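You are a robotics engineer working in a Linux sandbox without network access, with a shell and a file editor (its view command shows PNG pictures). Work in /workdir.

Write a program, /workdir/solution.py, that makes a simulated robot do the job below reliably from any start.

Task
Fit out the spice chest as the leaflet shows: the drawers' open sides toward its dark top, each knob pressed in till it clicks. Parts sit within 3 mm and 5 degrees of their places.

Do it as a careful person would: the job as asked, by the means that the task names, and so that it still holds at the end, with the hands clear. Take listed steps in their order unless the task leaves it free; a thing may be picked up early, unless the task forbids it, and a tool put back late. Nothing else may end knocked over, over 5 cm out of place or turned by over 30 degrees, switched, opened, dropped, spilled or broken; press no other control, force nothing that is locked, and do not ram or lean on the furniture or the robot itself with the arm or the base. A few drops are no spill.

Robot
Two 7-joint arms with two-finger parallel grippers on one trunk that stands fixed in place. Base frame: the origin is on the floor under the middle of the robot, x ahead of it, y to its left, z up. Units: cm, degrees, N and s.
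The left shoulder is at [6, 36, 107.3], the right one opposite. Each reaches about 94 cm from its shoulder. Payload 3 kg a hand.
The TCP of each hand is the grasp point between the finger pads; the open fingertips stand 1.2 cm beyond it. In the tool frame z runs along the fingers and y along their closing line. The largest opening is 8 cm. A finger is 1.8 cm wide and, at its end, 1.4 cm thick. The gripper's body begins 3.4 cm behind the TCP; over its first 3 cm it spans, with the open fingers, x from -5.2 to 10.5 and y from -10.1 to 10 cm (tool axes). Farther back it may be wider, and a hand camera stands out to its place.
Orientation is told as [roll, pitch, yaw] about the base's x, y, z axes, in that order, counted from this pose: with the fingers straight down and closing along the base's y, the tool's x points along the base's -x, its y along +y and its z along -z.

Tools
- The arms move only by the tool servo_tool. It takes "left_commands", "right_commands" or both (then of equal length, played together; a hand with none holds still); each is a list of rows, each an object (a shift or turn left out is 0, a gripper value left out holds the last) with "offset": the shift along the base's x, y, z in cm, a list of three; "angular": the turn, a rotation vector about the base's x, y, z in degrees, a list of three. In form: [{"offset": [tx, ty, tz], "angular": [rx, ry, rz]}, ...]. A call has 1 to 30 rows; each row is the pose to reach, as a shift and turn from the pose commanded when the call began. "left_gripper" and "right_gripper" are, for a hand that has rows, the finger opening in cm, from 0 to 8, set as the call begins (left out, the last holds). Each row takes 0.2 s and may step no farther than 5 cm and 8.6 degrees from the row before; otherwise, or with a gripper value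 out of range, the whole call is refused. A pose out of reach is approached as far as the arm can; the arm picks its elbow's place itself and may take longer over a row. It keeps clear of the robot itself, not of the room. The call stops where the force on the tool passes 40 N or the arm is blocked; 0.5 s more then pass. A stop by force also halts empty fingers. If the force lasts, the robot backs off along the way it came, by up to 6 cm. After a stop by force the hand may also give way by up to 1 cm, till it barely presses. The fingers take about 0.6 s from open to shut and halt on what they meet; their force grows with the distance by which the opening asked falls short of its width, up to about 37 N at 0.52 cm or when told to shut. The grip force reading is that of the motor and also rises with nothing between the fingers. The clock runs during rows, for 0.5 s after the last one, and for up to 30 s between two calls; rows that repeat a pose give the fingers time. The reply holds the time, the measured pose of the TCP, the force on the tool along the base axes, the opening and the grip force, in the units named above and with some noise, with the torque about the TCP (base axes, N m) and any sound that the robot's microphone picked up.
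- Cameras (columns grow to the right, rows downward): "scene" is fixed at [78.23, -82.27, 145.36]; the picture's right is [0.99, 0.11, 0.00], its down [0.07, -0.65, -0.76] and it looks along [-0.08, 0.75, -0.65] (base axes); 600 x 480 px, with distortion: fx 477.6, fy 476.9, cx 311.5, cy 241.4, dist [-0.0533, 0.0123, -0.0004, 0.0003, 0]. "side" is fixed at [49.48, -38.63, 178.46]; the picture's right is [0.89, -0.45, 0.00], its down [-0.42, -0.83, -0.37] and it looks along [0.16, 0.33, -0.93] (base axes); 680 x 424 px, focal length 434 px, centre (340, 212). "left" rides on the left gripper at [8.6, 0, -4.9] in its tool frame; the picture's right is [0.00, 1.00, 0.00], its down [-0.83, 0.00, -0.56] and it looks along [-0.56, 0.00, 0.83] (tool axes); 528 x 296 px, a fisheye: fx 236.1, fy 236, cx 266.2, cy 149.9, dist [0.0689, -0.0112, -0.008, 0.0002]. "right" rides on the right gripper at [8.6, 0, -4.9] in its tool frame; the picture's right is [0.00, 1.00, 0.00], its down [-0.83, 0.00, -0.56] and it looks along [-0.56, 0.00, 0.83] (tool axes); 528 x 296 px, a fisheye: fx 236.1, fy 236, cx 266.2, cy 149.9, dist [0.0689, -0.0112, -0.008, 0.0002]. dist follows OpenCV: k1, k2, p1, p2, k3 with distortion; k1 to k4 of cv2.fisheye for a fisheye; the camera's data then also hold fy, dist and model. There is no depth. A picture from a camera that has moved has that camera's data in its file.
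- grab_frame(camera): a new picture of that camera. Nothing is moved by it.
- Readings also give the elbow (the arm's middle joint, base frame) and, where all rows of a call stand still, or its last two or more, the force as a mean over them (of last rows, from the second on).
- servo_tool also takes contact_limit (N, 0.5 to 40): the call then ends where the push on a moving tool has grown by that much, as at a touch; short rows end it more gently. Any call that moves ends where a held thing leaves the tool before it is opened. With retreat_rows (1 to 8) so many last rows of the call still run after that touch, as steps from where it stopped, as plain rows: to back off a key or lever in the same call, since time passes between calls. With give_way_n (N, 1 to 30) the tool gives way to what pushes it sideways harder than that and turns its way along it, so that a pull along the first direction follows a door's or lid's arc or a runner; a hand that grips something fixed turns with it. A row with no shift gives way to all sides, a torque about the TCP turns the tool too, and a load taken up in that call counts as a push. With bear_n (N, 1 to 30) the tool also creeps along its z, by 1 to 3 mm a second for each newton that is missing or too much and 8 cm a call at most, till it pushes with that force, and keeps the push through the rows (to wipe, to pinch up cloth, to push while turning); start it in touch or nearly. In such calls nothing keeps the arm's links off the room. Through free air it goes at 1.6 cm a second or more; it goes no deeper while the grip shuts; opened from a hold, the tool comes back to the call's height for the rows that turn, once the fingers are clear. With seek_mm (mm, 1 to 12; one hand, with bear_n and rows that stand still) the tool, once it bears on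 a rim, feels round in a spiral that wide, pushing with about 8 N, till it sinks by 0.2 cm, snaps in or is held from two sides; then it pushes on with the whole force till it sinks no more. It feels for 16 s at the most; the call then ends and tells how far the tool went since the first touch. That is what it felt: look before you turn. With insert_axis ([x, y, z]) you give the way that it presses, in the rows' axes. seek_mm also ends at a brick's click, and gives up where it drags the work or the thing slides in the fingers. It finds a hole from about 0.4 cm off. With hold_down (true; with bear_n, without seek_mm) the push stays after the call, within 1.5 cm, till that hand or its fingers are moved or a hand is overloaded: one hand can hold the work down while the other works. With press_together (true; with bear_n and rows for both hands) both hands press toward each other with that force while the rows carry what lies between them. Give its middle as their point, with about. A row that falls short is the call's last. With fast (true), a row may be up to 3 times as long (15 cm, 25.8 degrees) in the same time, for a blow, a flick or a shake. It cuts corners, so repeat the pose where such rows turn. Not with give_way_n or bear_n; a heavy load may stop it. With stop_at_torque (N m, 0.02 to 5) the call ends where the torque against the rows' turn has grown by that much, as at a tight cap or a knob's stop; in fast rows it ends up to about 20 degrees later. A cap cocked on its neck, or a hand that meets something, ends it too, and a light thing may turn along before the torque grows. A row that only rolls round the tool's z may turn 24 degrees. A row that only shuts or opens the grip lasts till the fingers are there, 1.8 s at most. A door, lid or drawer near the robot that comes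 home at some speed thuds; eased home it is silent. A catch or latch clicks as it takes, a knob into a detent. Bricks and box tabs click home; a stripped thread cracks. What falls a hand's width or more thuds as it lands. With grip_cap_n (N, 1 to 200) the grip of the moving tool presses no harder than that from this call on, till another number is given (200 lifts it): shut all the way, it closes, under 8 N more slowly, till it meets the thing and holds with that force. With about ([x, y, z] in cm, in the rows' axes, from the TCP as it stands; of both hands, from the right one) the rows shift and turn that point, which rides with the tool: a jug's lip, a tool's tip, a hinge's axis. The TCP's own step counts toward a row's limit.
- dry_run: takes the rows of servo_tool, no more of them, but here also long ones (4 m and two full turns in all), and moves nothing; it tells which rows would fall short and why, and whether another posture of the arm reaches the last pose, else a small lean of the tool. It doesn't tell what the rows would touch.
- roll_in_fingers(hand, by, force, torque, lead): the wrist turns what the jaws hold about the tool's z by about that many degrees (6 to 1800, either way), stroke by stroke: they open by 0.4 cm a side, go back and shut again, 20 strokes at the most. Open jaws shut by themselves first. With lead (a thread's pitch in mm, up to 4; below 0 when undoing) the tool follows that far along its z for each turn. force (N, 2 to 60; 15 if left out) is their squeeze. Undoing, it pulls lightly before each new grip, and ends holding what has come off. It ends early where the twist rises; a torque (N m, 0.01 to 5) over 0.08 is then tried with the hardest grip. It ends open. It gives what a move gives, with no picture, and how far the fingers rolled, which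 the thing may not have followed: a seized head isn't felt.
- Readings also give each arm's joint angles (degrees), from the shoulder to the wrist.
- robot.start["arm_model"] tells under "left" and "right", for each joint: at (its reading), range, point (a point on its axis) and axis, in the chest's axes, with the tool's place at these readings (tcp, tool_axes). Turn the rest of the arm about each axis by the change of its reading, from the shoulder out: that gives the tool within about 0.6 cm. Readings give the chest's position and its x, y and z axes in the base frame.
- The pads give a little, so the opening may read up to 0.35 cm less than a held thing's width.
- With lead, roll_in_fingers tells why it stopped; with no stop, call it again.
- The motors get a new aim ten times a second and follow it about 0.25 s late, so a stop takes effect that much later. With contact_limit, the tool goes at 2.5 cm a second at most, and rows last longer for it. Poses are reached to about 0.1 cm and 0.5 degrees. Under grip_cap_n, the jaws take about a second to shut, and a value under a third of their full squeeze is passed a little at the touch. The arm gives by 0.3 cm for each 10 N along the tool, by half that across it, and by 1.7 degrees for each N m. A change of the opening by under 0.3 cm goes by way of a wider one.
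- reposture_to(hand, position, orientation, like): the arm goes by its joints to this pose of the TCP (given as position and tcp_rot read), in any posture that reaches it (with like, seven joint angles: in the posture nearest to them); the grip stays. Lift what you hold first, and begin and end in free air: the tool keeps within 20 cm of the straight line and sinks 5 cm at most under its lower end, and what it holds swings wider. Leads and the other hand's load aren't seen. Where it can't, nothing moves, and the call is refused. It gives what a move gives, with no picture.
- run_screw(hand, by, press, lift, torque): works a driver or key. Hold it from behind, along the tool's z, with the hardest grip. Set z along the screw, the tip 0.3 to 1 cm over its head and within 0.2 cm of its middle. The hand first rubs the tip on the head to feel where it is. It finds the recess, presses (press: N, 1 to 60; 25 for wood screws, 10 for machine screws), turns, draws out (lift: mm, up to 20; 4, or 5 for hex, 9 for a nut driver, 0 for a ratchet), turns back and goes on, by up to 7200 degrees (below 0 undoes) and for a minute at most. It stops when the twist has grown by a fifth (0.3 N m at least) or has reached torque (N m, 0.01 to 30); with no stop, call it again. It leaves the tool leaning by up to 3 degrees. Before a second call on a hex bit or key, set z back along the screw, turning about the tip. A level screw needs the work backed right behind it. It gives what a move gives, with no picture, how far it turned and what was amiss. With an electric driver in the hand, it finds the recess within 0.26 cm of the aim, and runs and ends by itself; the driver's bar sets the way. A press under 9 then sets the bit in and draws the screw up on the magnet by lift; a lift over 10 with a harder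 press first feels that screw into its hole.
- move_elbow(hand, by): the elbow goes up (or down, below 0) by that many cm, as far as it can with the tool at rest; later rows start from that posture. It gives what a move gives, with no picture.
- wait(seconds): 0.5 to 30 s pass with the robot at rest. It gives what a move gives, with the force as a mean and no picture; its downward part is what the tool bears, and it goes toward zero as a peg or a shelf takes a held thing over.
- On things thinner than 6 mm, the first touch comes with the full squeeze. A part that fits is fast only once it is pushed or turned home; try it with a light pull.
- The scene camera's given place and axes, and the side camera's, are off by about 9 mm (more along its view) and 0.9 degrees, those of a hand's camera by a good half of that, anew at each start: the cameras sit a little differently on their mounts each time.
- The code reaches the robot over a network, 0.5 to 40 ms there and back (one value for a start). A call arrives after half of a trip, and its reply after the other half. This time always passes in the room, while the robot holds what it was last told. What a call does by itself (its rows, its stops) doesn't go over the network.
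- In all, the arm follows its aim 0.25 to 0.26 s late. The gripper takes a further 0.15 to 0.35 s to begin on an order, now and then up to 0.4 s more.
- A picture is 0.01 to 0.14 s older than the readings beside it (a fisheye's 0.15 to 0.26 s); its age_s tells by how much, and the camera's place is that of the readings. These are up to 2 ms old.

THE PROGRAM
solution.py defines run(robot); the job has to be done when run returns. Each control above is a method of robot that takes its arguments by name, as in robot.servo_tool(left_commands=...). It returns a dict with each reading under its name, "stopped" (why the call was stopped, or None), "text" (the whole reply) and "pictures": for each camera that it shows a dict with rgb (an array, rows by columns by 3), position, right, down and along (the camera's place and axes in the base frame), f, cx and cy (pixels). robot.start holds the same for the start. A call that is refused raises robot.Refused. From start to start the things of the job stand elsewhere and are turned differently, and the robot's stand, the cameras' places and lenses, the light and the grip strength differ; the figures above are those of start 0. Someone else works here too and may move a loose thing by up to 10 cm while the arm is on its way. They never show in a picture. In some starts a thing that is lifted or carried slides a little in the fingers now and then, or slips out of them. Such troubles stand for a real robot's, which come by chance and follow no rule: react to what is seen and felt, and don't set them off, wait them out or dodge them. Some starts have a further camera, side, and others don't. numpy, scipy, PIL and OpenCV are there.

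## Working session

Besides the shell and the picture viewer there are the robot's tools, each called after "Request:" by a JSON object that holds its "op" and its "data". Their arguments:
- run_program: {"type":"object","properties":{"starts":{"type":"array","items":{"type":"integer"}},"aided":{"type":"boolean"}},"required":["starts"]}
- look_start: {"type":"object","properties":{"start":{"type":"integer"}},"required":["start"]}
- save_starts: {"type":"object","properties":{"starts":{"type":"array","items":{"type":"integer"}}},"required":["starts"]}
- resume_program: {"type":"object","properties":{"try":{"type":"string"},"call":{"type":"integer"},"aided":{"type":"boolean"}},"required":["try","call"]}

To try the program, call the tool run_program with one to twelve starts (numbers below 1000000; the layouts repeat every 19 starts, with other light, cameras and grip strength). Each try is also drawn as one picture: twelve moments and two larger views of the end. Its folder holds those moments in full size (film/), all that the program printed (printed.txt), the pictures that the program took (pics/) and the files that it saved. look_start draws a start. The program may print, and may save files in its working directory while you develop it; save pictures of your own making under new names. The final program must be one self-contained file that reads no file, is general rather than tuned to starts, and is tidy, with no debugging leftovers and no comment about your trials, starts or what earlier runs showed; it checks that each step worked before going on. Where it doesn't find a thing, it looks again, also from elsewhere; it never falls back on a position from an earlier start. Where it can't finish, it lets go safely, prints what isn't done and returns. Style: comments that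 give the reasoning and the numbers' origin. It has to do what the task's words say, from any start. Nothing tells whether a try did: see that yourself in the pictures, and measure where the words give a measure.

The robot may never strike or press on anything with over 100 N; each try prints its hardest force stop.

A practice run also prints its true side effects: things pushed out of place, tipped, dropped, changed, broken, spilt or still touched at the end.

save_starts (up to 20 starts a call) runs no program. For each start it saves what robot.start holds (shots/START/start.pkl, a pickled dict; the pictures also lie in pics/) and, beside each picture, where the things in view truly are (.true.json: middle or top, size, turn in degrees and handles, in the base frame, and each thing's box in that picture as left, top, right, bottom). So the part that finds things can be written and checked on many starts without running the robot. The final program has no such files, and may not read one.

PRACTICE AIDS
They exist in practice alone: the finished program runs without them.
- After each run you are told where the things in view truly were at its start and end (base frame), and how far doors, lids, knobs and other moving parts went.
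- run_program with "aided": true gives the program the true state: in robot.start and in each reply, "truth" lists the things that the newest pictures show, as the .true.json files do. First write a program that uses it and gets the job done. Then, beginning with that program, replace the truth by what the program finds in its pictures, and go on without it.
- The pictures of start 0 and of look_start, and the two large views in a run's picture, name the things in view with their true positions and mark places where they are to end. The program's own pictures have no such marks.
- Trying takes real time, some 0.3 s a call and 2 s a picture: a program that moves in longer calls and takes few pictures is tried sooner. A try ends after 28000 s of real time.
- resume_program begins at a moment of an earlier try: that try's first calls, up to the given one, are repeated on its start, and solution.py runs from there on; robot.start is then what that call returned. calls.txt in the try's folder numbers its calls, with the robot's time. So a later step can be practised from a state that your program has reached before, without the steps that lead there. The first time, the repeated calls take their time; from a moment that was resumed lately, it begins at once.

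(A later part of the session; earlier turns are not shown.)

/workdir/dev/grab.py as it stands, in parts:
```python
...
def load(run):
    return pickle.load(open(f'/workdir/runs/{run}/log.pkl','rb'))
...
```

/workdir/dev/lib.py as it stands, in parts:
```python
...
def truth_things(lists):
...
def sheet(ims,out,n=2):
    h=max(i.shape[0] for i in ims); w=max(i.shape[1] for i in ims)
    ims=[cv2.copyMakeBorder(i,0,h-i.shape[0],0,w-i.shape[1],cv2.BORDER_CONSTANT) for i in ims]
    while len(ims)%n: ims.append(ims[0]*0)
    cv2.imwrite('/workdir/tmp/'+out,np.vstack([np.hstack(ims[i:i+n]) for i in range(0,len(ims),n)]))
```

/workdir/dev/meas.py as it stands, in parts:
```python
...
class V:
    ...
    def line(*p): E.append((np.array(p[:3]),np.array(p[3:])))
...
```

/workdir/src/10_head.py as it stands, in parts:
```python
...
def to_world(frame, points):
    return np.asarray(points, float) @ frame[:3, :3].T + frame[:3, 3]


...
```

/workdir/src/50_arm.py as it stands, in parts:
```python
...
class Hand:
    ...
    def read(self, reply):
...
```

```bash
cd /workdir; cat src/10_head.py src/20_shapes.py src/25_kit.py
```

```text
"""Fit out the spice chest: two shelves, two dividers, five drawers and five knobs.

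Units are cm, degrees and N.  A pose is a 4 x 4 matrix in the robot's base frame.
"""
import itertools

import cv2
import numpy as np
from scipy import ndimage
from scipy.spatial import cKDTree
from scipy.spatial.transform import Rotation

cv2.setNumThreads(1)

TABLE = 74.0  # height of the bench top


# ---------------------------------------------------------------------------------------------
# Poses
# ---------------------------------------------------------------------------------------------
def pose(position=(0, 0, 0), turn=(0, 0, 0)):
    """Pose from a position and a rotation vector."""
    result = np.eye(4)
    result[:3, :3] = Rotation.from_rotvec(turn, degrees=True).as_matrix()
    result[:3, 3] = position
    return result


def level_pose(x, y, z, yaw):
    return pose((x, y, z), (0, 0, yaw))


def inverse(frame):
    result = np.eye(4)
    result[:3, :3] = frame[:3, :3].T
    result[:3, 3] = -frame[:3, 3] @ frame[:3, :3]
    return result


def to_world(frame, points):
    return np.asarray(points, float) @ frame[:3, :3].T + frame[:3, 3]


def to_local(frame, points):
    return (np.asarray(points, float) - frame[:3, 3]) @ frame[:3, :3]


def shifted(frame, shift):
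    result = frame.copy()
    result[:3, 3] += shift
    return result


def turn_between(first, second):
    """Rotation vector, in base axes, that takes the first pose's axes to the second's."""
    return Rotation.from_matrix(second[:3, :3] @ first[:3, :3].T).as_rotvec(degrees=True)


def yaw_of(frame):
    return np.degrees(np.arctan2(frame[1, 0], frame[0, 0]))


def tilt_of(frame):
    return np.degrees(np.arccos(np.clip(frame[2, 2], -1, 1)))


def wrapped(angle):
    return (angle + 180) % 360 - 180


def unit(vectors):
    return vectors / (np.linalg.norm(vectors, axis=-1, keepdims=True) + 1e-12)


# ---------------------------------------------------------------------------------------------
# Shapes.  All sizes were measured on the kit in close-up pictures.  Each shape stands on z = 0
# with its middle on the z axis; +y is the side that has to face the chest's dark top.
# ---------------------------------------------------------------------------------------------
def box(x0, x1, y0, y1, z0, z1):
    return np.sort([[x0, y0, z0], [x1, y1, z1]], axis=0).astype(float)


def depth_in(boxes, points):
    """For each point and box: how far the point lies inside it (negative: outside)."""
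    points = points[:, None]
    return np.minimum(points - boxes[:, 0], boxes[:, 1] - points).min(axis=2)


class Boards:
    """A thing made of boxes.  Boxes in `darker` are of another wood, so their joints show."""

    def __init__(self, boxes, darker=(), holes=(), spacing=0.4):
        self.boxes = np.array(list(boxes) + list(darker))
        self.low, self.high = self.boxes[:, 0].min(axis=0), self.boxes[:, 1].max(axis=0)
        wood = np.array([1] * len(boxes) + [2] * len(darker))
        points, tangents = [], []
        for corners, axis in itertools.product(self.boxes, range(3)):
            across = [k for k in range(3) if k != axis]
            count = max(1, int((corners[1, axis] - corners[0, axis]) / spacing))
            for sides in itertools.product((0, 1), repeat=2):
                line = np.zeros((count, 3))
                line[:, axis] = np.linspace(*corners[:, axis], 2 * count + 1)[1::2]
                line[:, across] = corners[sides, across]
                # Probe the four quarters round the edge: it shows unless it is buried or lies
                # in a flat face of one wood.
                quarters = []
                for signs in itertools.product((-0.01, 0.01), repeat=2):
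                    probe = line.copy()
                    probe[:, across] += signs
                    quarters.append(((depth_in(self.boxes, probe) > 0) * wood).max(axis=1))
                quarters = np.array(quarters)
                filled = (quarters > 0).sum(axis=0)
                shows = (filled % 2 == 1) | ((filled == 2) & (quarters.sum(axis=0) == 3))
                points += list(line[shows])
                tangents += [np.eye(3)[axis]] * shows.sum()
        for x, y, radius in holes:
            for angle in np.radians(np.arange(0, 360, 30)):
                points.append([x + radius * np.cos(angle), y + radius * np.sin(angle), self.high[2]])
                tangents.append([-np.sin(angle), np.cos(angle), 0])
        self.points, self.tangents = np.array(points), np.array(tangents)

    def edges(self, eye):
        """Points on the edges that can be seen from `eye`, and the edges' directions there."""
        shows = ~behind(self.boxes, eye, self.points)
        return self.points[shows], self.tangents[shows]


class Turned:
    """A thing turned on a lathe, as convex pieces given by (height, radius) pairs."""

    def __init__(self, pieces):
        angles = np.radians(np.arange(0, 360, 10))
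        self.pieces = [np.array([[r * np.cos(a), r * np.sin(a), z] for z, r in piece for a in angles])
                       for piece in pieces]
        self.points = np.vstack(self.pieces)
        self.low, self.high = self.points.min(axis=0), self.points.max(axis=0)
        self.boxes = np.array([[p.min(axis=0), p.max(axis=0)] for p in self.pieces]) * [0.9, 0.9, 1]

    def edges(self, eye):
        """Points on the outline as seen from `eye`, and the outline's directions there."""
        ahead = unit((self.low + self.high) / 2 - eye)
        sideways = unit(np.cross(ahead, np.eye(3)[np.argmin(np.abs(ahead))]))
        axes = np.array([sideways, np.cross(ahead, sideways)]).T
        distance = np.linalg.norm(eye)

        def flat(points):
            return ((points - eye) @ axes / ((points - eye) @ ahead)[:, None] * distance).astype(np.float32)

        hulls = [piece[cv2.convexHull(flat(piece), returnPoints=False)[:, 0]] for piece in self.pieces]
        points, tangents = [], []
        for hull in hulls:
            ring = np.vstack([hull, hull[:1]])
            way = np.r_[0, np.cumsum(np.linalg.norm(np.diff(flat(ring), axis=0), axis=1))]
            stops = np.arange(0.05, way[-1], 0.16)
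            on = np.array([np.interp(stops, way, ring[:, k]) for k in range(3)]).T
            along = unit(np.diff(ring, axis=0))[np.searchsorted(way, stops) - 1]
            others = [flat(other) for other in hulls if other is not hull]
            outer = [all(cv2.pointPolygonTest(other, tuple(map(float, p)), True) < -0.04 for other in others)
                     for p in flat(on)]
            points.append(on[outer])
            tangents.append(along[outer])
        return np.vstack(points), np.vstack(tangents)


def behind(boxes, eye, points):
    """Which points one of the boxes hides from the eye.  The boxes are shaved by 0.02 so that
    they do not hide their own edges."""
    rays = points - eye
    rays = np.where(np.abs(rays) < 1e-9, 1e-9, rays)[:, None]
    first, second = (boxes[:, 0] + 0.02 - eye) / rays, (boxes[:, 1] - 0.02 - eye) / rays
    enter, leave = np.minimum(first, second).max(axis=2), np.maximum(first, second).min(axis=2)
    return ((enter < leave) & (enter < 1) & (leave > 0)).any(axis=1)


FLOOR, RIM = 0.58, 7.58  # heights of the inside of the case's back panel and of its walls
DEPTH = 7.0  # height of every shelf, divider and drawer
SHELF_Y = 2.7  # the shelves' grooves lie this far to either side of the case's middle


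def case_shape():
    """The case lies on its back: 15.2 x 15.4 inside, walls 1.2 thick, a dark top and dark feet."""
    walls = [box(-8.8, 8.8, -8.9, 8.9, 0, FLOOR), box(-7.6, 7.6, -8.9, -7.7, FLOOR, RIM),
             box(-0.33, 0.33, 7.92, 8.9, FLOOR, RIM)]
    dark = [box(-9.53, 9.53, 8.9, 9.83, 0, 8.15)]
    for side in (-1, 1):
        walls += [box(side * 8.0, side * 8.8, -8.9, 8.9, FLOOR, RIM), box(side * 0.33, side * 7.6, 7.7, 8.9, FLOOR, RIM)]
        for y0, y1 in ((-8.9, -SHELF_Y - 0.43), (-SHELF_Y + 0.43, SHELF_Y - 0.43), (SHELF_Y + 0.43, 8.9)):
            walls.append(box(side * 7.6, side * 8.0, y0, y1, FLOOR, RIM))
        dark.append(box(side * 5.24, side * 8.8, -9.8, -8.9, 0, RIM))
    return Boards(walls, dark, spacing=0.6)


def shelf_shape(grooved_sides):
    """15.9 x 0.8, with a groove 0.66 wide and 0.22 deep down the middle of the given faces."""
    web = [side * (0.18 if side in grooved_sides else 0.4) for side in (-1, 1)]
    return Boards([box(-7.95, -0.33, -0.4, 0.4, 0, DEPTH), box(0.33, 7.95, -0.4, 0.4, 0, DEPTH),
                   box(-7.95, 7.95, *web, 0, DEPTH)])


def drawer_shape(half_length):
    """A drawer stands on its back, with its red front up and its open side toward +y."""
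    x, y, foot, front = half_length - 0.02, 2.23, 0.2, 5.8  # the back's edges are bevelled by `foot`
    sides = [box(side * x, side * (x - 0.48), -y, y, foot, front) for side in (-1, 1)]
    return Boards(sides + [box(-x, x, -y, -y + 0.4, foot, front), box(-x, x, -y, y, foot, 0.45)],
                  [box(-half_length, half_length, -2.26, 2.26, front, DEPTH)], holes=[(0, 0, 0.32)])


SHAPES = {
    'case': case_shape(),
    'lower shelf': shelf_shape((1,)),
    'upper shelf': shelf_shape((-1, 1)),
    'divider': Boards([box(-2.5, 2.5, -0.3, 0.3, 0, DEPTH)], spacing=0.3),
    'small drawer': drawer_shape(3.57),
    'wide drawer': drawer_shape(7.52),
    'knob': Turned([[(0, 0.3), (0.9, 0.33)], [(0.9, 0.64), (1.1, 0.63), (1.5, 0.42)],
                    [(1.5, 0.42), (2.0, 0.91), (2.6, 0.92), (2.85, 0.65), (3.0, 0.2)]]),
    'rest': Boards([box(-6, 6, -8.5, 8.5, 0, 2.5)], spacing=0.6),
    'rack': Boards([box(-10.5, 10.5, -2.2, 2.2, 0, 1.9)], holes=[(4.2 * k, 0, 0.32) for k in range(-2, 3)],
                   spacing=0.6),
}


class Thing:
    """A thing of the job, where it is believed to be."""

    def __init__(self, kind, frame):
        self.kind, self.shape, self.pose = kind, SHAPES[kind], frame
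        self.radius = np.linalg.norm(self.shape.high - self.shape.low) / 2

    @property
    def middle(self):
        return to_world(self.pose, (self.shape.low + self.shape.high) / 2)
```

```bash
cd /workdir; cat src/30_vision.py src/50_arm.py
```

```text
# ---------------------------------------------------------------------------------------------
# Measuring: a shape's edges are laid over the hand cameras' pictures and drawn onto the edges
# found there.
# ---------------------------------------------------------------------------------------------
# How far a fit may move a thing: x, y, z (cm) and turns (degrees), in the thing's own axes.
SLIDES = np.array([3, 3, 1e-3, 1e-3, 1e-3, 20])
TUMBLES = np.array([1, 1, 1, 10, 10, 10])
MOUNT_ERROR = np.array([0.5, 0.5, 0.5, 0.6, 0.6, 0.6])  # as stated for the hand cameras
SHAKE = np.array([0.02, 0.02, 0.02, 0.03, 0.03, 0.03])  # of one picture against its readings
PIXEL_NOISE = 1.0  # neighbouring points of an edge err together, so each counts for little


def finger_boxes(opening):
    """What the fingers hide, in the tool frame: the tips, and the links that slant outward."""
    boxes = []
    for side in (-1, 1):
        for inner, outer, z0, z1 in ((0, 1.75, -0.6, 1.45), (0.1, 2.6, -1.6, -0.1), (0.4, 6.0, -5, -1.0)):
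            boxes.append(box(-1.25, 1.25, side * (opening / 2 + inner), side * (opening / 2 + outer), z0, z1))
    return np.array(boxes)


class View:
    """One picture of a hand camera.  `mount` is that camera's correction, shared by its views."""

    def __init__(self, picture, mount, tool, opening):
        self.image = cv2.GaussianBlur(np.ascontiguousarray(picture['rgb']), (0, 0), 0.5)
        self.stated = np.eye(4)
        axes = np.array([picture['right'], picture['down'], picture['along']]).T
        self.stated[:3, :3] = Rotation.from_matrix(axes).as_matrix()
        self.stated[:3, 3] = picture['position']
        self.focal = np.array([picture['f'], picture['fy']])
        self.centre = np.array([picture['cx'], picture['cy']])
        self.lens = np.r_[np.array(picture['dist'])[::-1], 1.0]
        self.mount, self.shake = mount, np.zeros(6)
        self.tool, self.fingers = tool, finger_boxes(opening)
        self.update()

    def update(self):
        error = self.mount + self.shake
        self.pose = self.stated @ pose(error[:3], error[3:])
        self.eye = self.pose[:3, 3]

    def pixels_of_local(self, points):
        off_axis = np.hypot(points[..., 0], points[..., 1]) + 1e-9
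        angle = np.minimum(np.arctan2(off_axis, points[..., 2]), 1.5)
        scale = angle * np.polyval(self.lens, angle ** 2) / off_axis
        return points[..., :2] * scale[..., None] * self.focal + self.centre

    def pixels(self, points):
        return self.pixels_of_local(to_local(self.pose, points))

    def covers(self, points, pixels):
        """Which points lie in the picture's round field and are not hidden by the fingers."""
        height, width = self.image.shape[:2]
        inside = ((pixels > 4) & (pixels < [width - 5, height - 5])).all(axis=1)
        inside &= np.linalg.norm(pixels - self.centre, axis=1) < 0.49 * width
        low = np.flatnonzero(inside & (pixels[:, 1] > 0.6 * height))
        inside[low] = ~behind(self.fingers, to_local(self.tool, self.eye), to_local(self.tool, points[low]))
        return inside

    def hidden(self, points, things):
        """Which points one of the things hides."""
        result = np.zeros(len(points), bool)
        rays = unit(points - self.eye)
        for thing in things:
            toward = thing.middle - self.eye
            near = np.flatnonzero(toward @ toward - (rays @ toward) ** 2 < thing.radius ** 2)
            if len(near):
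                result[near] |= behind(thing.shape.boxes, to_local(thing.pose, self.eye),
                                       to_local(thing.pose, points[near]))
        return result

    def colours(self, pixels):
        return cv2.remap(self.image, pixels.astype(np.float32), None, cv2.INTER_LINEAR).astype(np.float32)


class Trace:
    """The edge points of one thing that one view should show."""

    def __init__(self, view, thing, scene):
        self.view, self.thing = view, thing
        points, tangents = thing.shape.edges(to_local(thing.pose, view.eye))
        world = to_world(thing.pose, points)
        pixels = view.pixels(world)
        shows = view.covers(world, pixels)
        shows[shows] = ~view.hidden(world[shows], [other for other in scene if other is not thing])
        points, pixels = points[shows], pixels[shows]
        along = (view.pixels(to_world(thing.pose, points + 0.01 * tangents[shows])) - pixels) / 0.01
        normals = unit(along)[:, ::-1] * [1, -1]
        # Two parallel edges under 2.5 pixels apart blur into one, which lies at neither.
        clear = np.ones(len(points), bool)
        if len(points):
            first, second = cKDTree(pixels).query_pairs(5, output_type='ndarray').T
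            gap = np.abs(((pixels[first] - pixels[second]) * normals[first]).sum(axis=1))
            merged = (np.abs((normals[first] * normals[second]).sum(axis=1)) > 0.95) & (gap > 0.9) & (gap < 2.5)
            clear[first[merged]] = clear[second[merged]] = False
        self.points, self.normals = points[clear], normals[clear]
        self.target = self.weight = None

    def linearise(self):
        """The points' pixels, and how they move across their edges with the thing and the camera."""
        view, frame = self.view, self.thing.pose
        local = to_local(view.pose, to_world(frame, self.points))
        pixels = view.pixels_of_local(local)
        slope = np.stack([((view.pixels_of_local(local + step) - pixels) * self.normals).sum(axis=1) / 1e-3
                          for step in np.eye(3) * 1e-3], axis=1)
        own = slope @ view.pose[:3, :3].T @ frame[:3, :3]
        by_thing = np.hstack([own, np.radians(np.cross(self.points, own))])
        by_camera = -np.hstack([slope, np.radians(np.cross(local, slope))])
        return pixels, by_thing, by_camera

    def contrast(self, pixels, reach):
        """Relative contrast across each edge, every half pixel from -reach to reach."""
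        steps = np.arange(-reach - 0.5, reach + 0.6, 0.5)
        line = pixels[:, None] + steps[:, None] * self.normals[:, None]
        along = self.normals[:, None, ::-1] * [1, -1]
        colours = sum(self.view.colours(line + k * along) for k in (-1, 0, 1)) / 3
        change = colours[:, 2:] - colours[:, :-2]
        # A change of hue counts double: shadows and grain change only the brightness.
        shade = unit(colours[:, 1:-1] + 5)
        bright = (change * shade).sum(axis=2)
        hue = np.maximum((change ** 2).sum(axis=2) - bright ** 2, 0)
        return steps[1:-1], np.sqrt(bright ** 2 + 4 * hue) / (colours[:, 1:-1].mean(axis=2) + 25)

    def snap(self, spread):
        """Pick, for each point, the best edge of the picture within about `spread` pixels."""
        pixels = self.view.pixels(to_world(self.thing.pose, self.points))
        steps, contrast = self.contrast(pixels, np.ceil(2 * spread + 1))
        middle = contrast[:, 1:-1]
        peak = (middle >= contrast[:, :-2]) & (middle > contrast[:, 2:])
        merit = peak * np.minimum(middle, 0.35) * np.exp(-0.5 * (steps[1:-1] / spread) ** 2)
        rows, best = np.arange(len(pixels)), merit.argmax(axis=1)
        before, at, after = (contrast[rows, best + k] for k in range(3))
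        found = merit.max(axis=1) > 0
        self.offset = found * (steps[best + 1] + 0.25 * (before - after) / np.minimum(before - 2 * at + after, -1e-6))
        self.weight = found * np.clip((at - 0.05) / 0.15, 0, 1)  # grain and noise stay under 0.05
        self.target = (pixels * self.normals).sum(axis=1) + self.offset


def traces_of(things, views, scene):
    traces = [Trace(view, thing, scene) for thing in things for view in views]
    return [trace for trace in traces if len(trace.points) >= 6]


def adjust(traces, freedom, anchors, tolerance, calibrate):
    """Robust least squares on the snapped traces.  `freedom` tells how far each thing may be from
    its anchor pose.  With `calibrate`, the cameras' mounts are fitted as well."""
    things = list(freedom)
    views = list({id(trace.view): trace.view for trace in traces}.values())
    mounts = list({id(view.mount): view.mount for view in views}.values()) if calibrate else []
    slot = {id(item): 6 * k + np.arange(6) for k, item in enumerate(things + views + mounts)}
    sigma = np.concatenate([freedom[thing] for thing in things] + [SHAKE] * len(views) + [MOUNT_ERROR] * len(mounts))
    for _ in range(3):
        moved = [inverse(anchors[thing]) @ thing.pose for thing in things]
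        state = np.concatenate([np.r_[frame[:3, 3], turn_between(np.eye(4), frame)] for frame in moved]
                               + [view.shake for view in views] + mounts)
        normal, pull = np.diag(sigma ** -2.0), -state / sigma ** 2
        for trace in traces:
            pixels, by_thing, by_camera = trace.linearise()
            miss = trace.target - (pixels * trace.normals).sum(axis=1)
            weight = trace.weight / (1 + (miss / tolerance) ** 2) / PIXEL_NOISE ** 2
            index, slopes = [slot[id(trace.thing)], slot[id(trace.view)]], [by_thing, by_camera]
            if calibrate:
                index, slopes = index + [slot[id(trace.view.mount)]], slopes + [by_camera]
            index, slopes = np.concatenate(index), np.hstack(slopes)
            normal[np.ix_(index, index)] += slopes.T @ (slopes * weight[:, None])
            pull[index] += slopes.T @ (miss * weight)
        step = np.linalg.solve(normal, pull)
        for thing in things:
            thing.pose = thing.pose @ pose(*step[slot[id(thing)]].reshape(2, 3))
        for mount in mounts:
            mount += step[slot[id(mount)]]
        for view in views:
            view.shake += step[slot[id(view)]]
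            view.update()
    doubt = np.sqrt(np.diag(np.linalg.inv(normal)))
    return {thing: doubt[slot[id(thing)]] for thing in things}


def fit(freedom, views, scene, spreads=(3, 2, 1.2, 1.0), calibrate=False):
    """Fit the things named in `freedom` to the views; returns each one's standard errors."""
    anchors = {thing: thing.pose.copy() for thing in freedom}
    doubt = dict(freedom)
    for spread in spreads:
        traces = traces_of(freedom, views, scene)
        for trace in traces:
            trace.snap(spread)
        if traces:
            doubt = adjust(traces, freedom, anchors, 0.4 * spread, calibrate)
    return doubt


def support(thing, views, scene):
    """The share of the thing's expected edge points that the views show, and their number."""
    traces = traces_of([thing], views, scene)
    for trace in traces:
        trace.snap(1.2)
    count = sum(len(trace.points) for trace in traces)
    found = sum((trace.weight * (np.abs(trace.offset) < 0.9)).sum() for trace in traces)
    return found / max(count, 1), count


def align(thing, views, scene, reach, turn, steps=(7, 7, 4), axes=(0, 1, 5)):
    """Try shifts of up to `reach` and turns of up to `turn`, and keep the one that puts most edge
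    points on contrast.  Unlike fit(), this is not caught by a neighbouring edge."""
    spans = [reach if axis < 3 else turn for axis in axes]
    trials = np.array(list(itertools.product(*[np.linspace(-s, s, 2 * n + 1) for s, n in zip(spans, steps)])),
                      np.float32)
    score = -1e-3 * np.abs(trials).sum(axis=1)
    for trace in traces_of([thing], views, scene):
        keep = slice(None, None, 1 + len(trace.points) // 150)
        trace.points, trace.normals = trace.points[keep], trace.normals[keep]
        pixels, by_thing, _ = trace.linearise()
        slopes = by_thing[:, axes].astype(np.float32)
        window = int(min(40, (np.abs(slopes) @ spans).max() + 2))
        offsets, contrast = trace.contrast(pixels, window)
        grid = np.median(np.abs(slopes * spans / steps).max(axis=1))  # pixels from one trial to the next
        contrast = ndimage.gaussian_filter1d(np.clip(contrast - 0.04, 0, 0.3), max(1.0, 0.8 * grid), axis=1)
        index = np.clip(np.rint(2 * (slopes @ trials.T - offsets[0])).astype(np.int32), 0, len(offsets) - 1)
        score += np.take_along_axis(contrast, index, axis=1).sum(axis=0)
    step = np.zeros(6)
    step[list(axes)] = trials[score.argmax()]
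    thing.pose = thing.pose @ pose(step[:3], step[3:])


# ---------------------------------------------------------------------------------------------
# Arms
# ---------------------------------------------------------------------------------------------
DOWNWARD = pose(turn=(0, 180, 0))  # the tool at roll, pitch and yaw 0
ROW_SHIFT, ROW_TURN = 4.6, 8.0  # a little under what servo_tool allows for one row
# Turn of the tool about its own axis, counted from the direction in which the arm reaches out,
# that the last joint allows (less a margin).
YAW_RANGE = {'left': (-200, 110), 'right': (-110, 200)}
SHOULDER = {'left': np.array([6, 36, 107.3]), 'right': np.array([6, -36, 107.3])}


def tool_pose(position, yaw, lean=(0, 0)):
    """Fingers down, turned by `yaw`, then leant by a rotation vector about the base's x and y."""
    return pose(position, (*lean, 0)) @ pose(turn=(0, 0, yaw)) @ DOWNWARD


def tool_angles(side, tool):
    """The lean and yaw of tool_pose(), with the yaw unwound to the turn that this arm would make."""
    up = -tool[:3, 2]
    lean = unit(np.array([-up[1], up[0]])) * np.degrees(np.arccos(np.clip(up[2], -1, 1)))
    yaw = yaw_of(pose(turn=(*-lean, 0)) @ tool @ DOWNWARD)
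    outward = tool[:3, 3] - SHOULDER[side]
    middle = np.degrees(np.arctan2(outward[1], outward[0])) + np.mean(YAW_RANGE[side])
    return np.r_[lean, middle + wrapped(yaw - middle)]


class Hand:
    """One arm: its last readings, the pose that it was last told, and what it holds."""

    def __init__(self, robot, side):
        self.robot, self.side = robot, side
        self.mount = np.zeros(6)
        self.read(robot.start)
        self.aim = self.tool.copy()

    def read(self, reply):
        self.reply = reply
        self.tool = np.eye(4)
        self.tool[:3, :3] = Rotation.from_euler('xyz', reply[self.side + '_tcp_rot'], degrees=True).as_matrix()
        self.tool[:3, 3] = reply[self.side + '_position']
        self.tool = self.tool @ DOWNWARD
        self.force = np.array(reply[self.side + '_force'], float)
        self.opening = reply[self.side + '_opening']

    def play(self, poses, opening=None, **options):
        """Send poses as rows.  Returns why the arm stopped early, or None."""
        for start in range(0, len(poses), 30):
            part = poses[start:start + 30]
            options[self.side + '_commands'] = [
                {'offset': (row[:3, 3] - self.aim[:3, 3]).tolist(), 'angular': turn_between(self.aim, row).tolist()}
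                for row in part]
            if opening is not None:
                options[self.side + '_gripper'] = float(opening)
            self.read(self.robot.servo_tool(**options))
            self.aim = part[-1].copy()
            if self.reply['stopped'] or 'bear_n' in options or 'out of reach' in self.reply['text']:
                self.aim = self.tool.copy()
            if self.reply['stopped']:
                return self.reply['stopped']
        return None

    def route(self, stops, pace=1.0):
        """Rows from the present aim through the stops, easing in and out of each leg."""
        rows, here = [], self.aim
        for stop in stops:
            first, last = (np.r_[frame[:3, 3], tool_angles(self.side, frame)] for frame in (here, stop))
            change = last - first
            turn = np.linalg.norm(change[3:5]) + abs(change[5])
            count = int(np.ceil(max(np.linalg.norm(change[:3]) / ROW_SHIFT, turn / ROW_TURN, 1e-3) / pace))
            shares = [1] if count == 1 else (np.arange(count + 1) + 0.5).clip(0, count) / count
            for share in shares:
                state = first + share * change
                rows.append(tool_pose(state[:3], state[5], state[3:5]))
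            here = stop
        return rows

    def move(self, *stops, pace=1.0, rest=0, **options):
        rows = self.route(stops, pace)
        return self.play(rows + rows[-1:] * rest, **options)

    def settle(self, target, tries=3, within=0.04):
        """The joints stick a little; aim off by what is still missing until the tool is there."""
        for _ in range(tries):
            shift, turn = target[:3, 3] - self.tool[:3, 3], turn_between(self.tool, target)
            if np.linalg.norm(shift[:2]) < within and np.linalg.norm(turn) < 5 * within:
                break
            aim = shifted(self.aim, shift)
            aim[:3, :3] = pose(turn=turn)[:3, :3] @ aim[:3, :3]
            if self.move(aim):
                break

    def set_opening(self, opening, **options):
        return self.play([self.aim], opening=opening, **options)

    def wait(self, seconds):
        self.read(self.robot.wait(seconds=seconds))

    def look(self):
        picture = self.robot.grab_frame(camera=self.side)['pictures'][self.side]
        return View(picture, self.mount, self.tool, self.opening)
```

```bash
cd /workdir; cat dev/lib.py dev/dbg.py dev/xlib.py dev/x4.py mk.sh
```

```text
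import os
os.environ['OMP_NUM_THREADS']='1'; os.environ['OPENBLAS_NUM_THREADS']='1'
import glob,pickle,time,sys
for f in sorted(glob.glob('/workdir/src/*.py')): exec(compile(open(f).read(),f,'exec'))
np.set_printoptions(precision=3,suppress=True,linewidth=200)
RUNS=[f'004_start{i}' for i in (0,1,3,7,8,18)]+[f'005_start{i}' for i in (2,5,6,9,10,11,12,13,14,15,16,17)]
def tool_of(l,h):
    T=np.eye(4); T[:3,:3]=Rotation.from_euler('xyz',l[h+'_tcp_rot'],degrees=True).as_matrix()@np.diag([-1.,1,-1]); T[:3,3]=l[h+'_position']; return T
def mkview(l,r,mounts):
    h=list(r['pictures'])[0]
    return View(r['pictures'][h],mounts[h],tool_of(l,h),l[h+'_opening'])
KIND={'spice chest case':'case','one-groove shelf':'lower shelf','two-groove shelf':'upper shelf','divider':'divider','small drawer':'small drawer','wide drawer':'wide drawer','drawer knob':'knob','knob rack':'rack','shelf rest':'rest'}
def truth_things(lists):
    th={}
    for L in lists:
        for t in L:
            if t['name'] in KIND: th[(t['name'],tuple(t['centre']))]=t
    out=[]
    for t in th.values():
        x=Thing(KIND[t['name']],level_pose(*t['centre'][:2],t['foot_top_z'][0],t['yaw'])); x.t=t; out.append(x)
    return out
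def survey(run):
    L=pickle.load(open(f'/workdir/runs/{run}/log.pkl','rb'))
    mounts={'left':np.zeros(6),'right':np.zeros(6)}
    E=L[1:17] if not run.startswith('002') else L
    return [mkview(l,r,mounts) for l,r in E],truth_things([r['truth'] for l,r in E]),mounts,L
def draw(v,things,scene=None,s=2):
    im=cv2.resize(v.image[...,::-1].copy(),None,fx=s,fy=s,interpolation=cv2.INTER_CUBIC)
    for tr in traces_of(things,[v],scene or things):
        tr.snap(1.2)
        for p,o,w in zip(v.pixels(to_world(tr.thing.pose,tr.points)),tr.offset,tr.weight):
            cv2.circle(im,tuple(np.round(((p+.5)*s-.5)*16).astype(int)),16,(0,255,0) if abs(o)<.9 and w>.3 else (0,0,255),-1,cv2.LINE_AA,4)
    return im
def sheet(ims,out,n=2):
    h=max(i.shape[0] for i in ims); w=max(i.shape[1] for i in ims)
    ims=[cv2.copyMakeBorder(i,0,h-i.shape[0],0,w-i.shape[1],cv2.BORDER_CONSTANT) for i in ims]
    while len(ims)%n: ims.append(ims[0]*0)
    cv2.imwrite('/workdir/tmp/'+out,np.vstack([np.hstack(ims[i:i+n]) for i in range(0,len(ims),n)]))
# ---- development helpers
import pickle, time
np.set_printoptions(precision=2,suppress=True,linewidth=200)
LOG=open('log.txt','w')
def log(*a): print(*a,file=LOG,flush=True)
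KIND={'spice chest case':'case','one-groove shelf':'lower shelf','two-groove shelf':'upper shelf','divider':'divider','small drawer':'small drawer','wide drawer':'wide drawer','drawer knob':'knob','knob rack':'rack','shelf rest':'rest'}
def truth_things(L):
    out=[]
    for t in L:
        if t['name'] in KIND:
            x=Thing(KIND[t['name']],level_pose(*t['centre'][:2],t['foot_top_z'][0],t['yaw'])); out.append(x)
    return out
class Spy:
    def __init__(s,r): s.r=r; s.start=r.start; s.Refused=r.Refused; s.last=r.start; s.pics=[]; s.n=0
    def __getattr__(s,name):
        def f(**k):
            out=getattr(s.r,name)(**k); s.n+=1
            if name=='grab_frame':
                s.pics.append(({a:b for a,b in s.last.items() if a!='pictures'},dict(out))); log(f'#{s.n} pic {len(s.pics)-1}',k['camera'])
            elif name=='dry_run': log(f'#{s.n} dry',out['text'][:300])
            else:
                s.last=out
                hs=[h for h in('left','right') if h+'_commands' in k or k.get('hand')==h] or ['left','right']
                ex=[l for l in out['text'].split('\n') if not l.startswith(('left_','right_','chest','time','left joints','right joints'))]
                for h in hs:
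                    log(f"#{s.n} {out['time']:.1f} {name[:5]} {h[0]} n{len(k.get(h+'_commands',[]))}",{a:b for a,b in k.items() if 'commands' not in a} or '',np.array(out[h+'_position']),np.array(out[h+'_tcp_rot']),'F',np.array(out[h+'_force']),'T',np.array(out[h+'_torque']),'o',out[h+'_opening'],out[h+'_gripper_force'],ex or '')
            return out
        return f
    def save(s): pickle.dump(s.pics,open('log.pkl','wb'))
HELD=np.array([0.3,0.05,0.3,0.3,3,0.3])
def snap(h):
    h.wait(0.6); return h.look()
def calib(h,c,th):
    sg=1 if h.side=='left' else -1; vs=[]
    for yaw,dx,dy,z,lean in ((0,-3,0,94,(0,0)),(-90,0,3,94,(0,0)),(-180,0,0,94,(0,-15))):
        h.move(tool_pose((c.pose[0,3]+dx,c.pose[1,3]+sg*dy,z),sg*yaw,(sg*lean[0],lean[1])),rest=3); vs.append(h.look())
    fit({c:SLIDES},vs,th,(8,6,4,3,2,1.2,1),True); log('mount',h.mount,c.pose[:3,3],yaw_of(c.pose))
def okyaw(h,T):
    o=T[:3,3]-SHOULDER[h.side]; a=tool_angles(h.side,T)[2]-np.degrees(np.arctan2(o[1],o[0])); lo,hi=YAW_RANGE[h.side]; return min(a-lo,hi-a)
def pick(h,t,th,target,depth=0.4,op=3.0,dx=0):
    gs=[tool_pose((dx,0,t.shape.high[2]-depth),y) for y in((0,180) if t.kind!='knob' else range(0,360,30))]
    g=max(gs,key=lambda g:min(okyaw(h,t.pose@g),okyaw(h,target@g)))
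    h.move(shifted(t.pose@g,(0,0,10)),opening=op,rest=3); v=h.look()
    fit({t:SLIDES if t.kind!='knob' else SLIDES*[1,1,1,1,1,1e-3]},[v],th)
    h.move(shifted(t.pose@g,(0,0,2.5))); h.settle(shifted(t.pose@g,(0,0,2.5)),within=0.06); h.move(shifted(h.aim,(0,0,-2.5)),contact_limit=8)
    h.set_opening(0); h.wait(.5); h.grip=inverse(h.tool)@t.pose; h.move(shifted(h.aim,(0,0,3)),pace=0.3); h.move(shifted(h.aim,(0,0,10)),pace=.6)
def gauge(h,t,th,c=None,extra=[]):
    v=snap(h); t.pose=h.tool@h.grip; p0=t.pose.copy()
    fr={t:HELD}
    if c is not None: fr[c]=SLIDES
    d=fit(fr,[v]+extra,th,(5,3,2,1.2,1)); e=inverse(p0)@t.pose
    log('gauge',e[:3,3],turn_between(np.eye(4),e),'sd',d[t],support(t,[v],th),c and (c.pose[:2,3],yaw_of(c.pose),d[c][[0,1,5]]))
    h.grip=inverse(h.tool)@t.pose
def trial(h,t,c,th,slot,off,seek=True):
    def goal(z): return c.pose@slot@pose((off[0],off[1],z),(0,0,off[2]))@inverse(h.grip)
    h.move(goal(8.5)); gauge(h,t,th,c)
    h.move(goal(7.3),pace=.3); h.settle(goal(7.3))
    def where(tag):
        e=inverse(c.pose@slot)@h.tool@h.grip; log('   ',tag,e[:3,3],turn_between(np.eye(4),e),'F',h.force@c.pose[:3,:3])
        return e[2,3]
    where('TRIAL %s %s'%(t.kind,off))
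    st=h.move(shifted(h.aim,(0,0,-1.5)),contact_limit=5); z=where('down')
    if z>6.3 and seek:
        h.play([h.aim],bear_n=8,seek_mm=3); z=where('seek')
    return z
SLOT={'lower shelf':pose((0,-2.7,FLOOR)),'upper shelf':pose((0,2.7,FLOOR))}
import os
START=int(os.getcwd().split('start')[-1]) if 'start' in os.getcwd() else 0
CAMERA=np.eye(4); CAMERA[:3,:3]=Rotation.from_matrix(np.array([[0,1,0],[-.83,0,-.56],[-.56,0,.83]]).T).as_matrix(); CAMERA[:3,3]=[8.6,0,-4.9]
def lookat(eye,at):
    a=unit(np.array(at,float)-eye); r=unit(np.cross([0,0,1],a)); T=np.eye(4); T[:3,:3]=np.array([r,np.cross(a,r),a]).T; T[:3,3]=eye
    return T@inverse(CAMERA)
def trial(h,t,c,th,slot,off,top=7.0,go=1.5,lim=5):
    def goal(z): return c.pose@slot@pose((off[0],off[1],z),(0,0,off[2]))@inverse(h.grip)
    h.move(goal(top+1.2)); gauge(h,t,th,c)
    h.move(goal(top+.3),pace=.3); h.settle(goal(top+.3))
    def where(): 
        e=inverse(c.pose@slot)@h.tool@h.grip; return np.r_[e[:3,3],turn_between(np.eye(4),e)]
    a=where(); c0=c.pose.copy()
    st=h.move(shifted(h.aim,(0,0,-go)),contact_limit=lim); b=where(); F=h.force@c.pose[:3,:3]
    gauge(h,t,th,c); d=where(); e=inverse(c0)@c.pose
    log('RES',t.kind,'pre',a[[0,1,5]],'post',b[[0,1,2]],'stop' if st else '----','F',F,'seen',d,'case',e[:2,3],round(yaw_of(e),2))
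    return d[2]<top-0.7 and abs(d[4])<1.5
def finish(h,t,c,th,slot,op,zend=0):
    for k in range(5):
        if trial(h,t,c,th,slot,(0.05*(k%3-1)*(k>0),0,0)): break
    else: raise SystemExit
    h.move(shifted(c.pose@slot@inverse(h.grip),(0,0,zend)),contact_limit=15); h.set_opening(op); h.move(shifted(h.aim,(0,0,11))); t.pose=c.pose@slot
    v=snap(h); fit({c:SLIDES,t:np.array([.2,.2,2,1,1,1])},[v],th); e=inverse(c.pose@slot)@t.pose; log('RES seated',t.kind,e[:3,3],turn_between(np.eye(4),e))
def pick(h,t,th,target,depth=0.6,op=3.0,dx=0):
    gs=[tool_pose((dx,0,t.shape.high[2]-depth),y) for y in((0,180) if t.kind!='knob' else range(0,360,30))]
    g=max(gs,key=lambda g:min(okyaw(h,t.pose@g),okyaw(h,target@g)))
    h.move(shifted(t.pose@g,(0,0,10)),opening=op,rest=3); v=h.look()
    fit({t:SLIDES if t.kind!='knob' else SLIDES*[1,1,1,1,1,1e-3]},[v],th)
    h.move(shifted(t.pose@g,(0,0,2.5))); h.settle(shifted(t.pose@g,(0,0,2.5)),within=0.06); h.move(shifted(h.aim,(0,0,-2.5)),contact_limit=8)
    h.set_opening(0); h.grip=inverse(h.tool)@t.pose; h.move(shifted(h.aim,(0,0,11)))
    if h.opening<0.3: raise SystemExit
HELD=np.array([0.15,0.05,0.2,0.3,1.0,0.3])
def trial(h,t,c,th,slot,off,top=7.0,var=1,deep=0.8):
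    def goal(z): return c.pose@slot@pose((off[0],off[1],z),(0,0,off[2]))@inverse(h.grip)
    h.move(goal(top+1.2)); gauge(h,t,th,c)
    h.move(goal(top+.3),pace=.3); h.settle(goal(top+.3),tries=2)
    def where(): 
        e=inverse(c.pose@slot)@h.tool@h.grip; return np.r_[e[:3,3],turn_between(np.eye(4),e)]
    a=where(); c0=c.pose.copy()
    st=h.play([shifted(h.aim,(0,0,-z)) for z in np.arange(0.1,0.35+deep,0.1)],contact_limit=2.5); b=where(); s=b; t0=h.reply['time']
    if st:
        ax=(c.pose@slot)[:3,0]; ay=(c.pose@slot)[:3,1]
        if var==1:
            xs=np.r_[np.linspace(0,.3,6)[1:],np.linspace(.3,-.3,11)[1:],np.linspace(-.3,0,6)[1:]]
            h.play([shifted(h.aim,ax*x) for x in xs],bear_n=3)
        elif var==2: h.play([h.aim],bear_n=4,seek_mm=4)
        elif var==3:
            k=np.arange(1,31); rr=0.3*np.minimum(k/22,(30-k)/3)
            h.play([shifted(h.aim,r*(ax*np.cos(i*.7)+ay*np.sin(i*.7))) for i,r in zip(k,rr)],bear_n=3)
        s=where()
    dt=h.reply['time']-t0
    gauge(h,t,th,c); d=where(); e=inverse(c0)@c.pose
    log('RES',t.kind,'v',var,'pre',a[[0,1,5]],'z',round(b[2],2),'stop' if st else '----','swept',s[:3],round(dt),'seen',d[[0,1,2,4]],'case',e[:2,3],round(yaw_of(e),2))
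    return d[2]<top-0.55 and abs(d[4])<3
def finish(h,t,c,th,slot,op,zend=0):
    for k in range(5):
        if trial(h,t,c,th,slot,(0,0,0)): break
    else: raise SystemExit
    h.move(shifted(c.pose@slot@inverse(h.grip),(0,0,zend)),contact_limit=10); h.set_opening(op); h.move(shifted(h.aim,(0,0,11))); t.pose=c.pose@slot
    v=snap(h); fit({c:SLIDES},[v],th); t.pose=c.pose@slot
def run(robot):
    r=Spy(robot); L=Hand(r,'left'); R=Hand(r,'right'); mode=(START//19)%4
    try:
        th=truth_things(robot.start['truth']); K=lambda k:[t for t in th if t.kind==k]
        c=K('case')[0]
        R.move(tool_pose((45,-42,104),0))
        calib(L,c,th)
        for k in ('lower shelf','upper shelf'):
            t=K(k)[0]; slot=SLOT[k]; pick(L,t,th,c.pose@slot)
            L.move(shifted(c.pose@slot@inverse(L.grip),(0,0,11)))
            if mode==0:
                for x in (.2,-.2,.3,-.12,.12): trial(L,t,c,th,slot,(x,0,0),var=1 if k[0]=='l' else 3)
            finish(L,t,c,th,slot,2.2)
        for i,t in enumerate(K('divider')):
            slot=pose((0,5.4*i,FLOOR),(0,0,90)); pick(L,t,th,c.pose@slot)
            L.move(shifted(c.pose@slot@inverse(L.grip),(0,0,11)))
            if mode<2:
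                for off in ((.2,0,0),(-.2,0,0),(.12,.1,0),(-.12,-.1,0),(0,.2,0),(0,0,0)): trial(L,t,c,th,slot,off,var=(1,3,1,2)[2*mode+i])
            finish(L,t,c,th,slot,2.2)
        if mode<2: return
        L.move(tool_pose((45,42,104),0)); calib(R,c,th)
        ds=sorted(K('small drawer'),key=lambda t:t.pose[1,3])[1:3]
        for i,t in enumerate(ds):
            slot=pose((3.95*(2*i-1),5.4*(1-i),FLOOR)); pick(R,t,th,c.pose@slot,op=6.5)
            R.move(shifted(c.pose@slot@inverse(R.grip),(0,0,11)))
            finish(R,t,c,th,slot,5.5,2.0); t.slot=slot
        R.move(tool_pose((45,-42,104),0))
        ks=sorted(K('knob'),key=lambda t:t.pose[0,3])
        for i,t in enumerate((ks[0],ks[2])):
            d=ds[i]; d.pose=c.pose@d.slot; slot=d.slot@pose((0,0,7-0.9)); pick(L,t,th,c.pose@slot,op=4,depth=0.6)
            L.move(shifted(c.pose@slot@inverse(L.grip),(0,0,6)))
            for off in ((0.25,0,0),(0,0.15,0),(-.1,0,0),(0,-0.05,0),(0,0,0)) if i==0 else ((0,0,0),):
                trial(L,t,c,th,slot,off,top=0.9,deep=0.3,var=mode)
            for k in range(10):
                if L.move(shifted(L.aim,(0,0,-0.12))): break
            L.set_opening(3); L.move(shifted(L.aim,(0,0,6))); snap(L)
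    finally: r.save()
#!/bin/bash
# mk.sh experiment.py : build a development solution
cd /workdir; cat src/*.py dev/dbg.py "$@" > solution.py; python3 -m pyflakes solution.py 2>/dev/null | head; python3 -c "import ast;ast.parse(open('solution.py').read())"
```

View /workdir/start0/pics/000_scene.png

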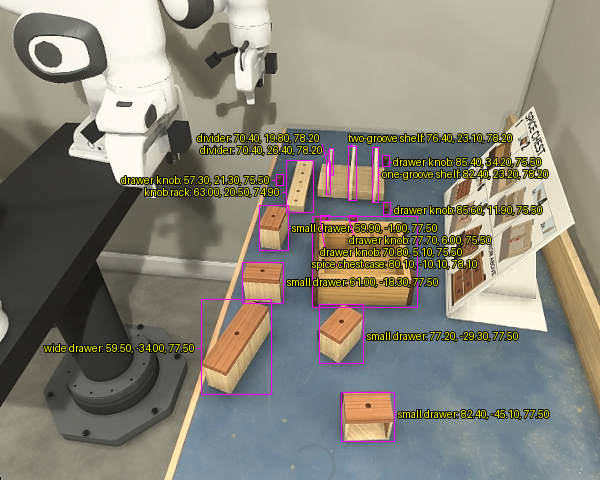

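View /workdir/start0/pics/000_side.png

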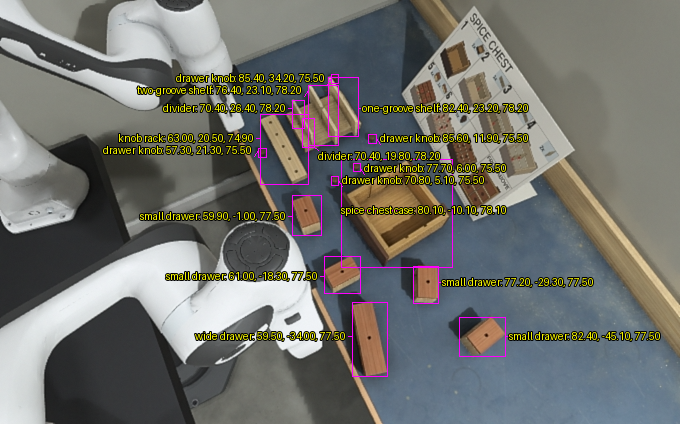

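```bash
cd /workdir; cat > dev/plotl.py <<'E'
exec(open('/workdir/dev/lib.py').read())
Ls=pickle.load(open('dev/layouts.pkl','rb'))
print(type(Ls), type(Ls[0]))
L0=Ls[0]
print(L0 if not isinstance(L0,(list,dict)) else (list(L0.values()) if isinstance(L0,dict) else L0)[:30])
E
python3 dev/plotl.py | cut -c1-4000
```

```text
<class 'dict'> <class 'list'>
[{'name': 'spice chest case', 'centre': [80.1, -10.1, 78.1], 'size': [19.4, 19.8, 8.3], 'yaw': 95.0, 'tilt': 0, 'foot_top_z': [74.0, 82.3]}, {'name': 'one-groove shelf', 'centre': [82.4, 23.2, 78.2], 'size': [15.9, 0.8, 7.0], 'yaw': -90.0, 'tilt': 0, 'foot_top_z': [74.7, 81.7]}, {'name': 'two-groove shelf', 'centre': [76.4, 23.1, 78.2], 'size': [15.9, 0.8, 7.0], 'yaw': -90.0, 'tilt': 0, 'foot_top_z': [74.7, 81.7]}, {'name': 'divider', 'centre': [70.4, 26.4, 78.2], 'size': [5.0, 0.6, 7.0], 'yaw': -90.0, 'tilt': 0, 'foot_top_z': [74.7, 81.7]}, {'name': 'divider', 'centre': [70.4, 19.8, 78.2], 'size': [5.0, 0.6, 7.0], 'yaw': -90.0, 'tilt': 0, 'foot_top_z': [74.7, 81.7]}, {'name': 'wide drawer', 'centre': [59.5, -34.0, 77.5], 'size': [15.0, 4.5, 7.0], 'yaw': 73.0, 'tilt': 0, 'foot_top_z': [74.0, 81.0]}, {'name': 'small drawer', 'centre': [61.0, -18.3, 77.5], 'size': [7.1, 4.5, 7.0], 'yaw': 1.0, 'tilt': 0, 'foot_top_z': [74.0, 81.0]}, {'name': 'small drawer', 'centre': [82.4, -45.1, 77.5], 'size': [7.1, 4.5, 7.0], 'yaw': -171.0, 'tilt': 0, 'foot_top_z': [74.0, 81.0]}, {'name': 'small drawer', 'centre': [59.9, -1.0, 77.5], 'size': [7.1, 4.5, 7.0], 'yaw': 84.0, 'tilt': 0, 'foot_top_z': [74.0, 81.0]}, {'name': 'small drawer', 'centre': [77.2, -29.3, 77.5], 'size': [7.1, 4.5, 7.0], 'yaw': 60.0, 'tilt': 0, 'foot_top_z': [74.0, 81.0]}, {'name': 'drawer knob', 'centre': [77.7, 6.0, 75.5], 'size': [1.9, 1.9, 3.0], 'yaw': -40.0, 'tilt':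 0, 'foot_top_z': [74.0, 77.0]}, {'name': 'drawer knob', 'centre': [85.4, 34.2, 75.5], 'size': [1.9, 1.9, 3.0], 'yaw': -104.0, 'tilt': 0, 'foot_top_z': [74.0, 77.0]}, {'name': 'drawer knob', 'centre': [57.3, 21.3, 75.5], 'size': [1.9, 1.9, 3.0], 'yaw': -143.0, 'tilt': 0, 'foot_top_z': [74.0, 77.0]}, {'name': 'drawer knob', 'centre': [70.8, 5.1, 75.5], 'size': [1.9, 1.9, 3.0], 'yaw': 107.0, 'tilt': 0, 'foot_top_z': [74.0, 77.0]}, {'name': 'drawer knob', 'centre': [85.6, 11.9, 75.5], 'size': [1.9, 1.9, 3.0], 'yaw': 97.0, 'tilt': 0, 'foot_top_z': [74.0, 77.0]}, {'name': 'knob rack', 'centre': [63.0, 20.5, 74.9], 'size': [21.0, 4.4, 1.9], 'yaw': -90.0, 'tilt': 0, 'foot_top_z': [74.0, 75.9]}, {'name': 'shelf rest', 'centre': [76.4, 23.1, 75.2], 'size': [12.0, 17.0, 2.5], 'yaw': -90.0, 'tilt': 0, 'foot_top_z': [74.0, 76.5]}]
```

```bash
cd /workdir; cat > dev/plotl.py <<'E'
exec(open('/workdir/dev/lib.py').read())
Ls=pickle.load(open('dev/layouts.pkl','rb'))
ims=[]
S=3.3
def P(x,y): return (int((60-y)*S),int((105-x)*S))
for k in range(19):
    im=np.full((int(58*S),int(125*S),3),255,np.uint8)
    for sh in (36,-36):
        for r,c in ((78.5,(200,200,255)),(89.7,(220,220,220))): cv2.circle(im,P(6,sh),int(r*S),c,1)
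    cv2.line(im,P(52.5,60),P(52.5,-70),(200,200,200))
    for t in truth_things([Ls[k]]):
        lo,hi=t.shape.low,t.shape.high
        q=to_world(t.pose,[[lo[0],lo[1],0],[hi[0],lo[1],0],[hi[0],hi[1],0],[lo[0],hi[1],0]])
        col={'case':(0,100,200),'knob':(200,0,200),'rest':(0,150,0),'rack':(150,150,0)}.get(t.kind,(0,0,200) if 'drawer' in t.kind else (80,80,80))
        cv2.polylines(im,[np.array([P(*p[:2]) for p in q])],True,col,1)
        if t.kind=='case' or 'drawer' in t.kind: cv2.line(im,P(*q[2,:2]),P(*q[3,:2]),(0,0,0),2)
    cv2.putText(im,str(k),(3,15),0,.5,(0,0,0)); im[-1]=0; im[:,-1]=0
    ims.append(im)
sheet(ims,'lay.png',4)
E
python3 dev/plotl.py
```

```text
(no output)
```

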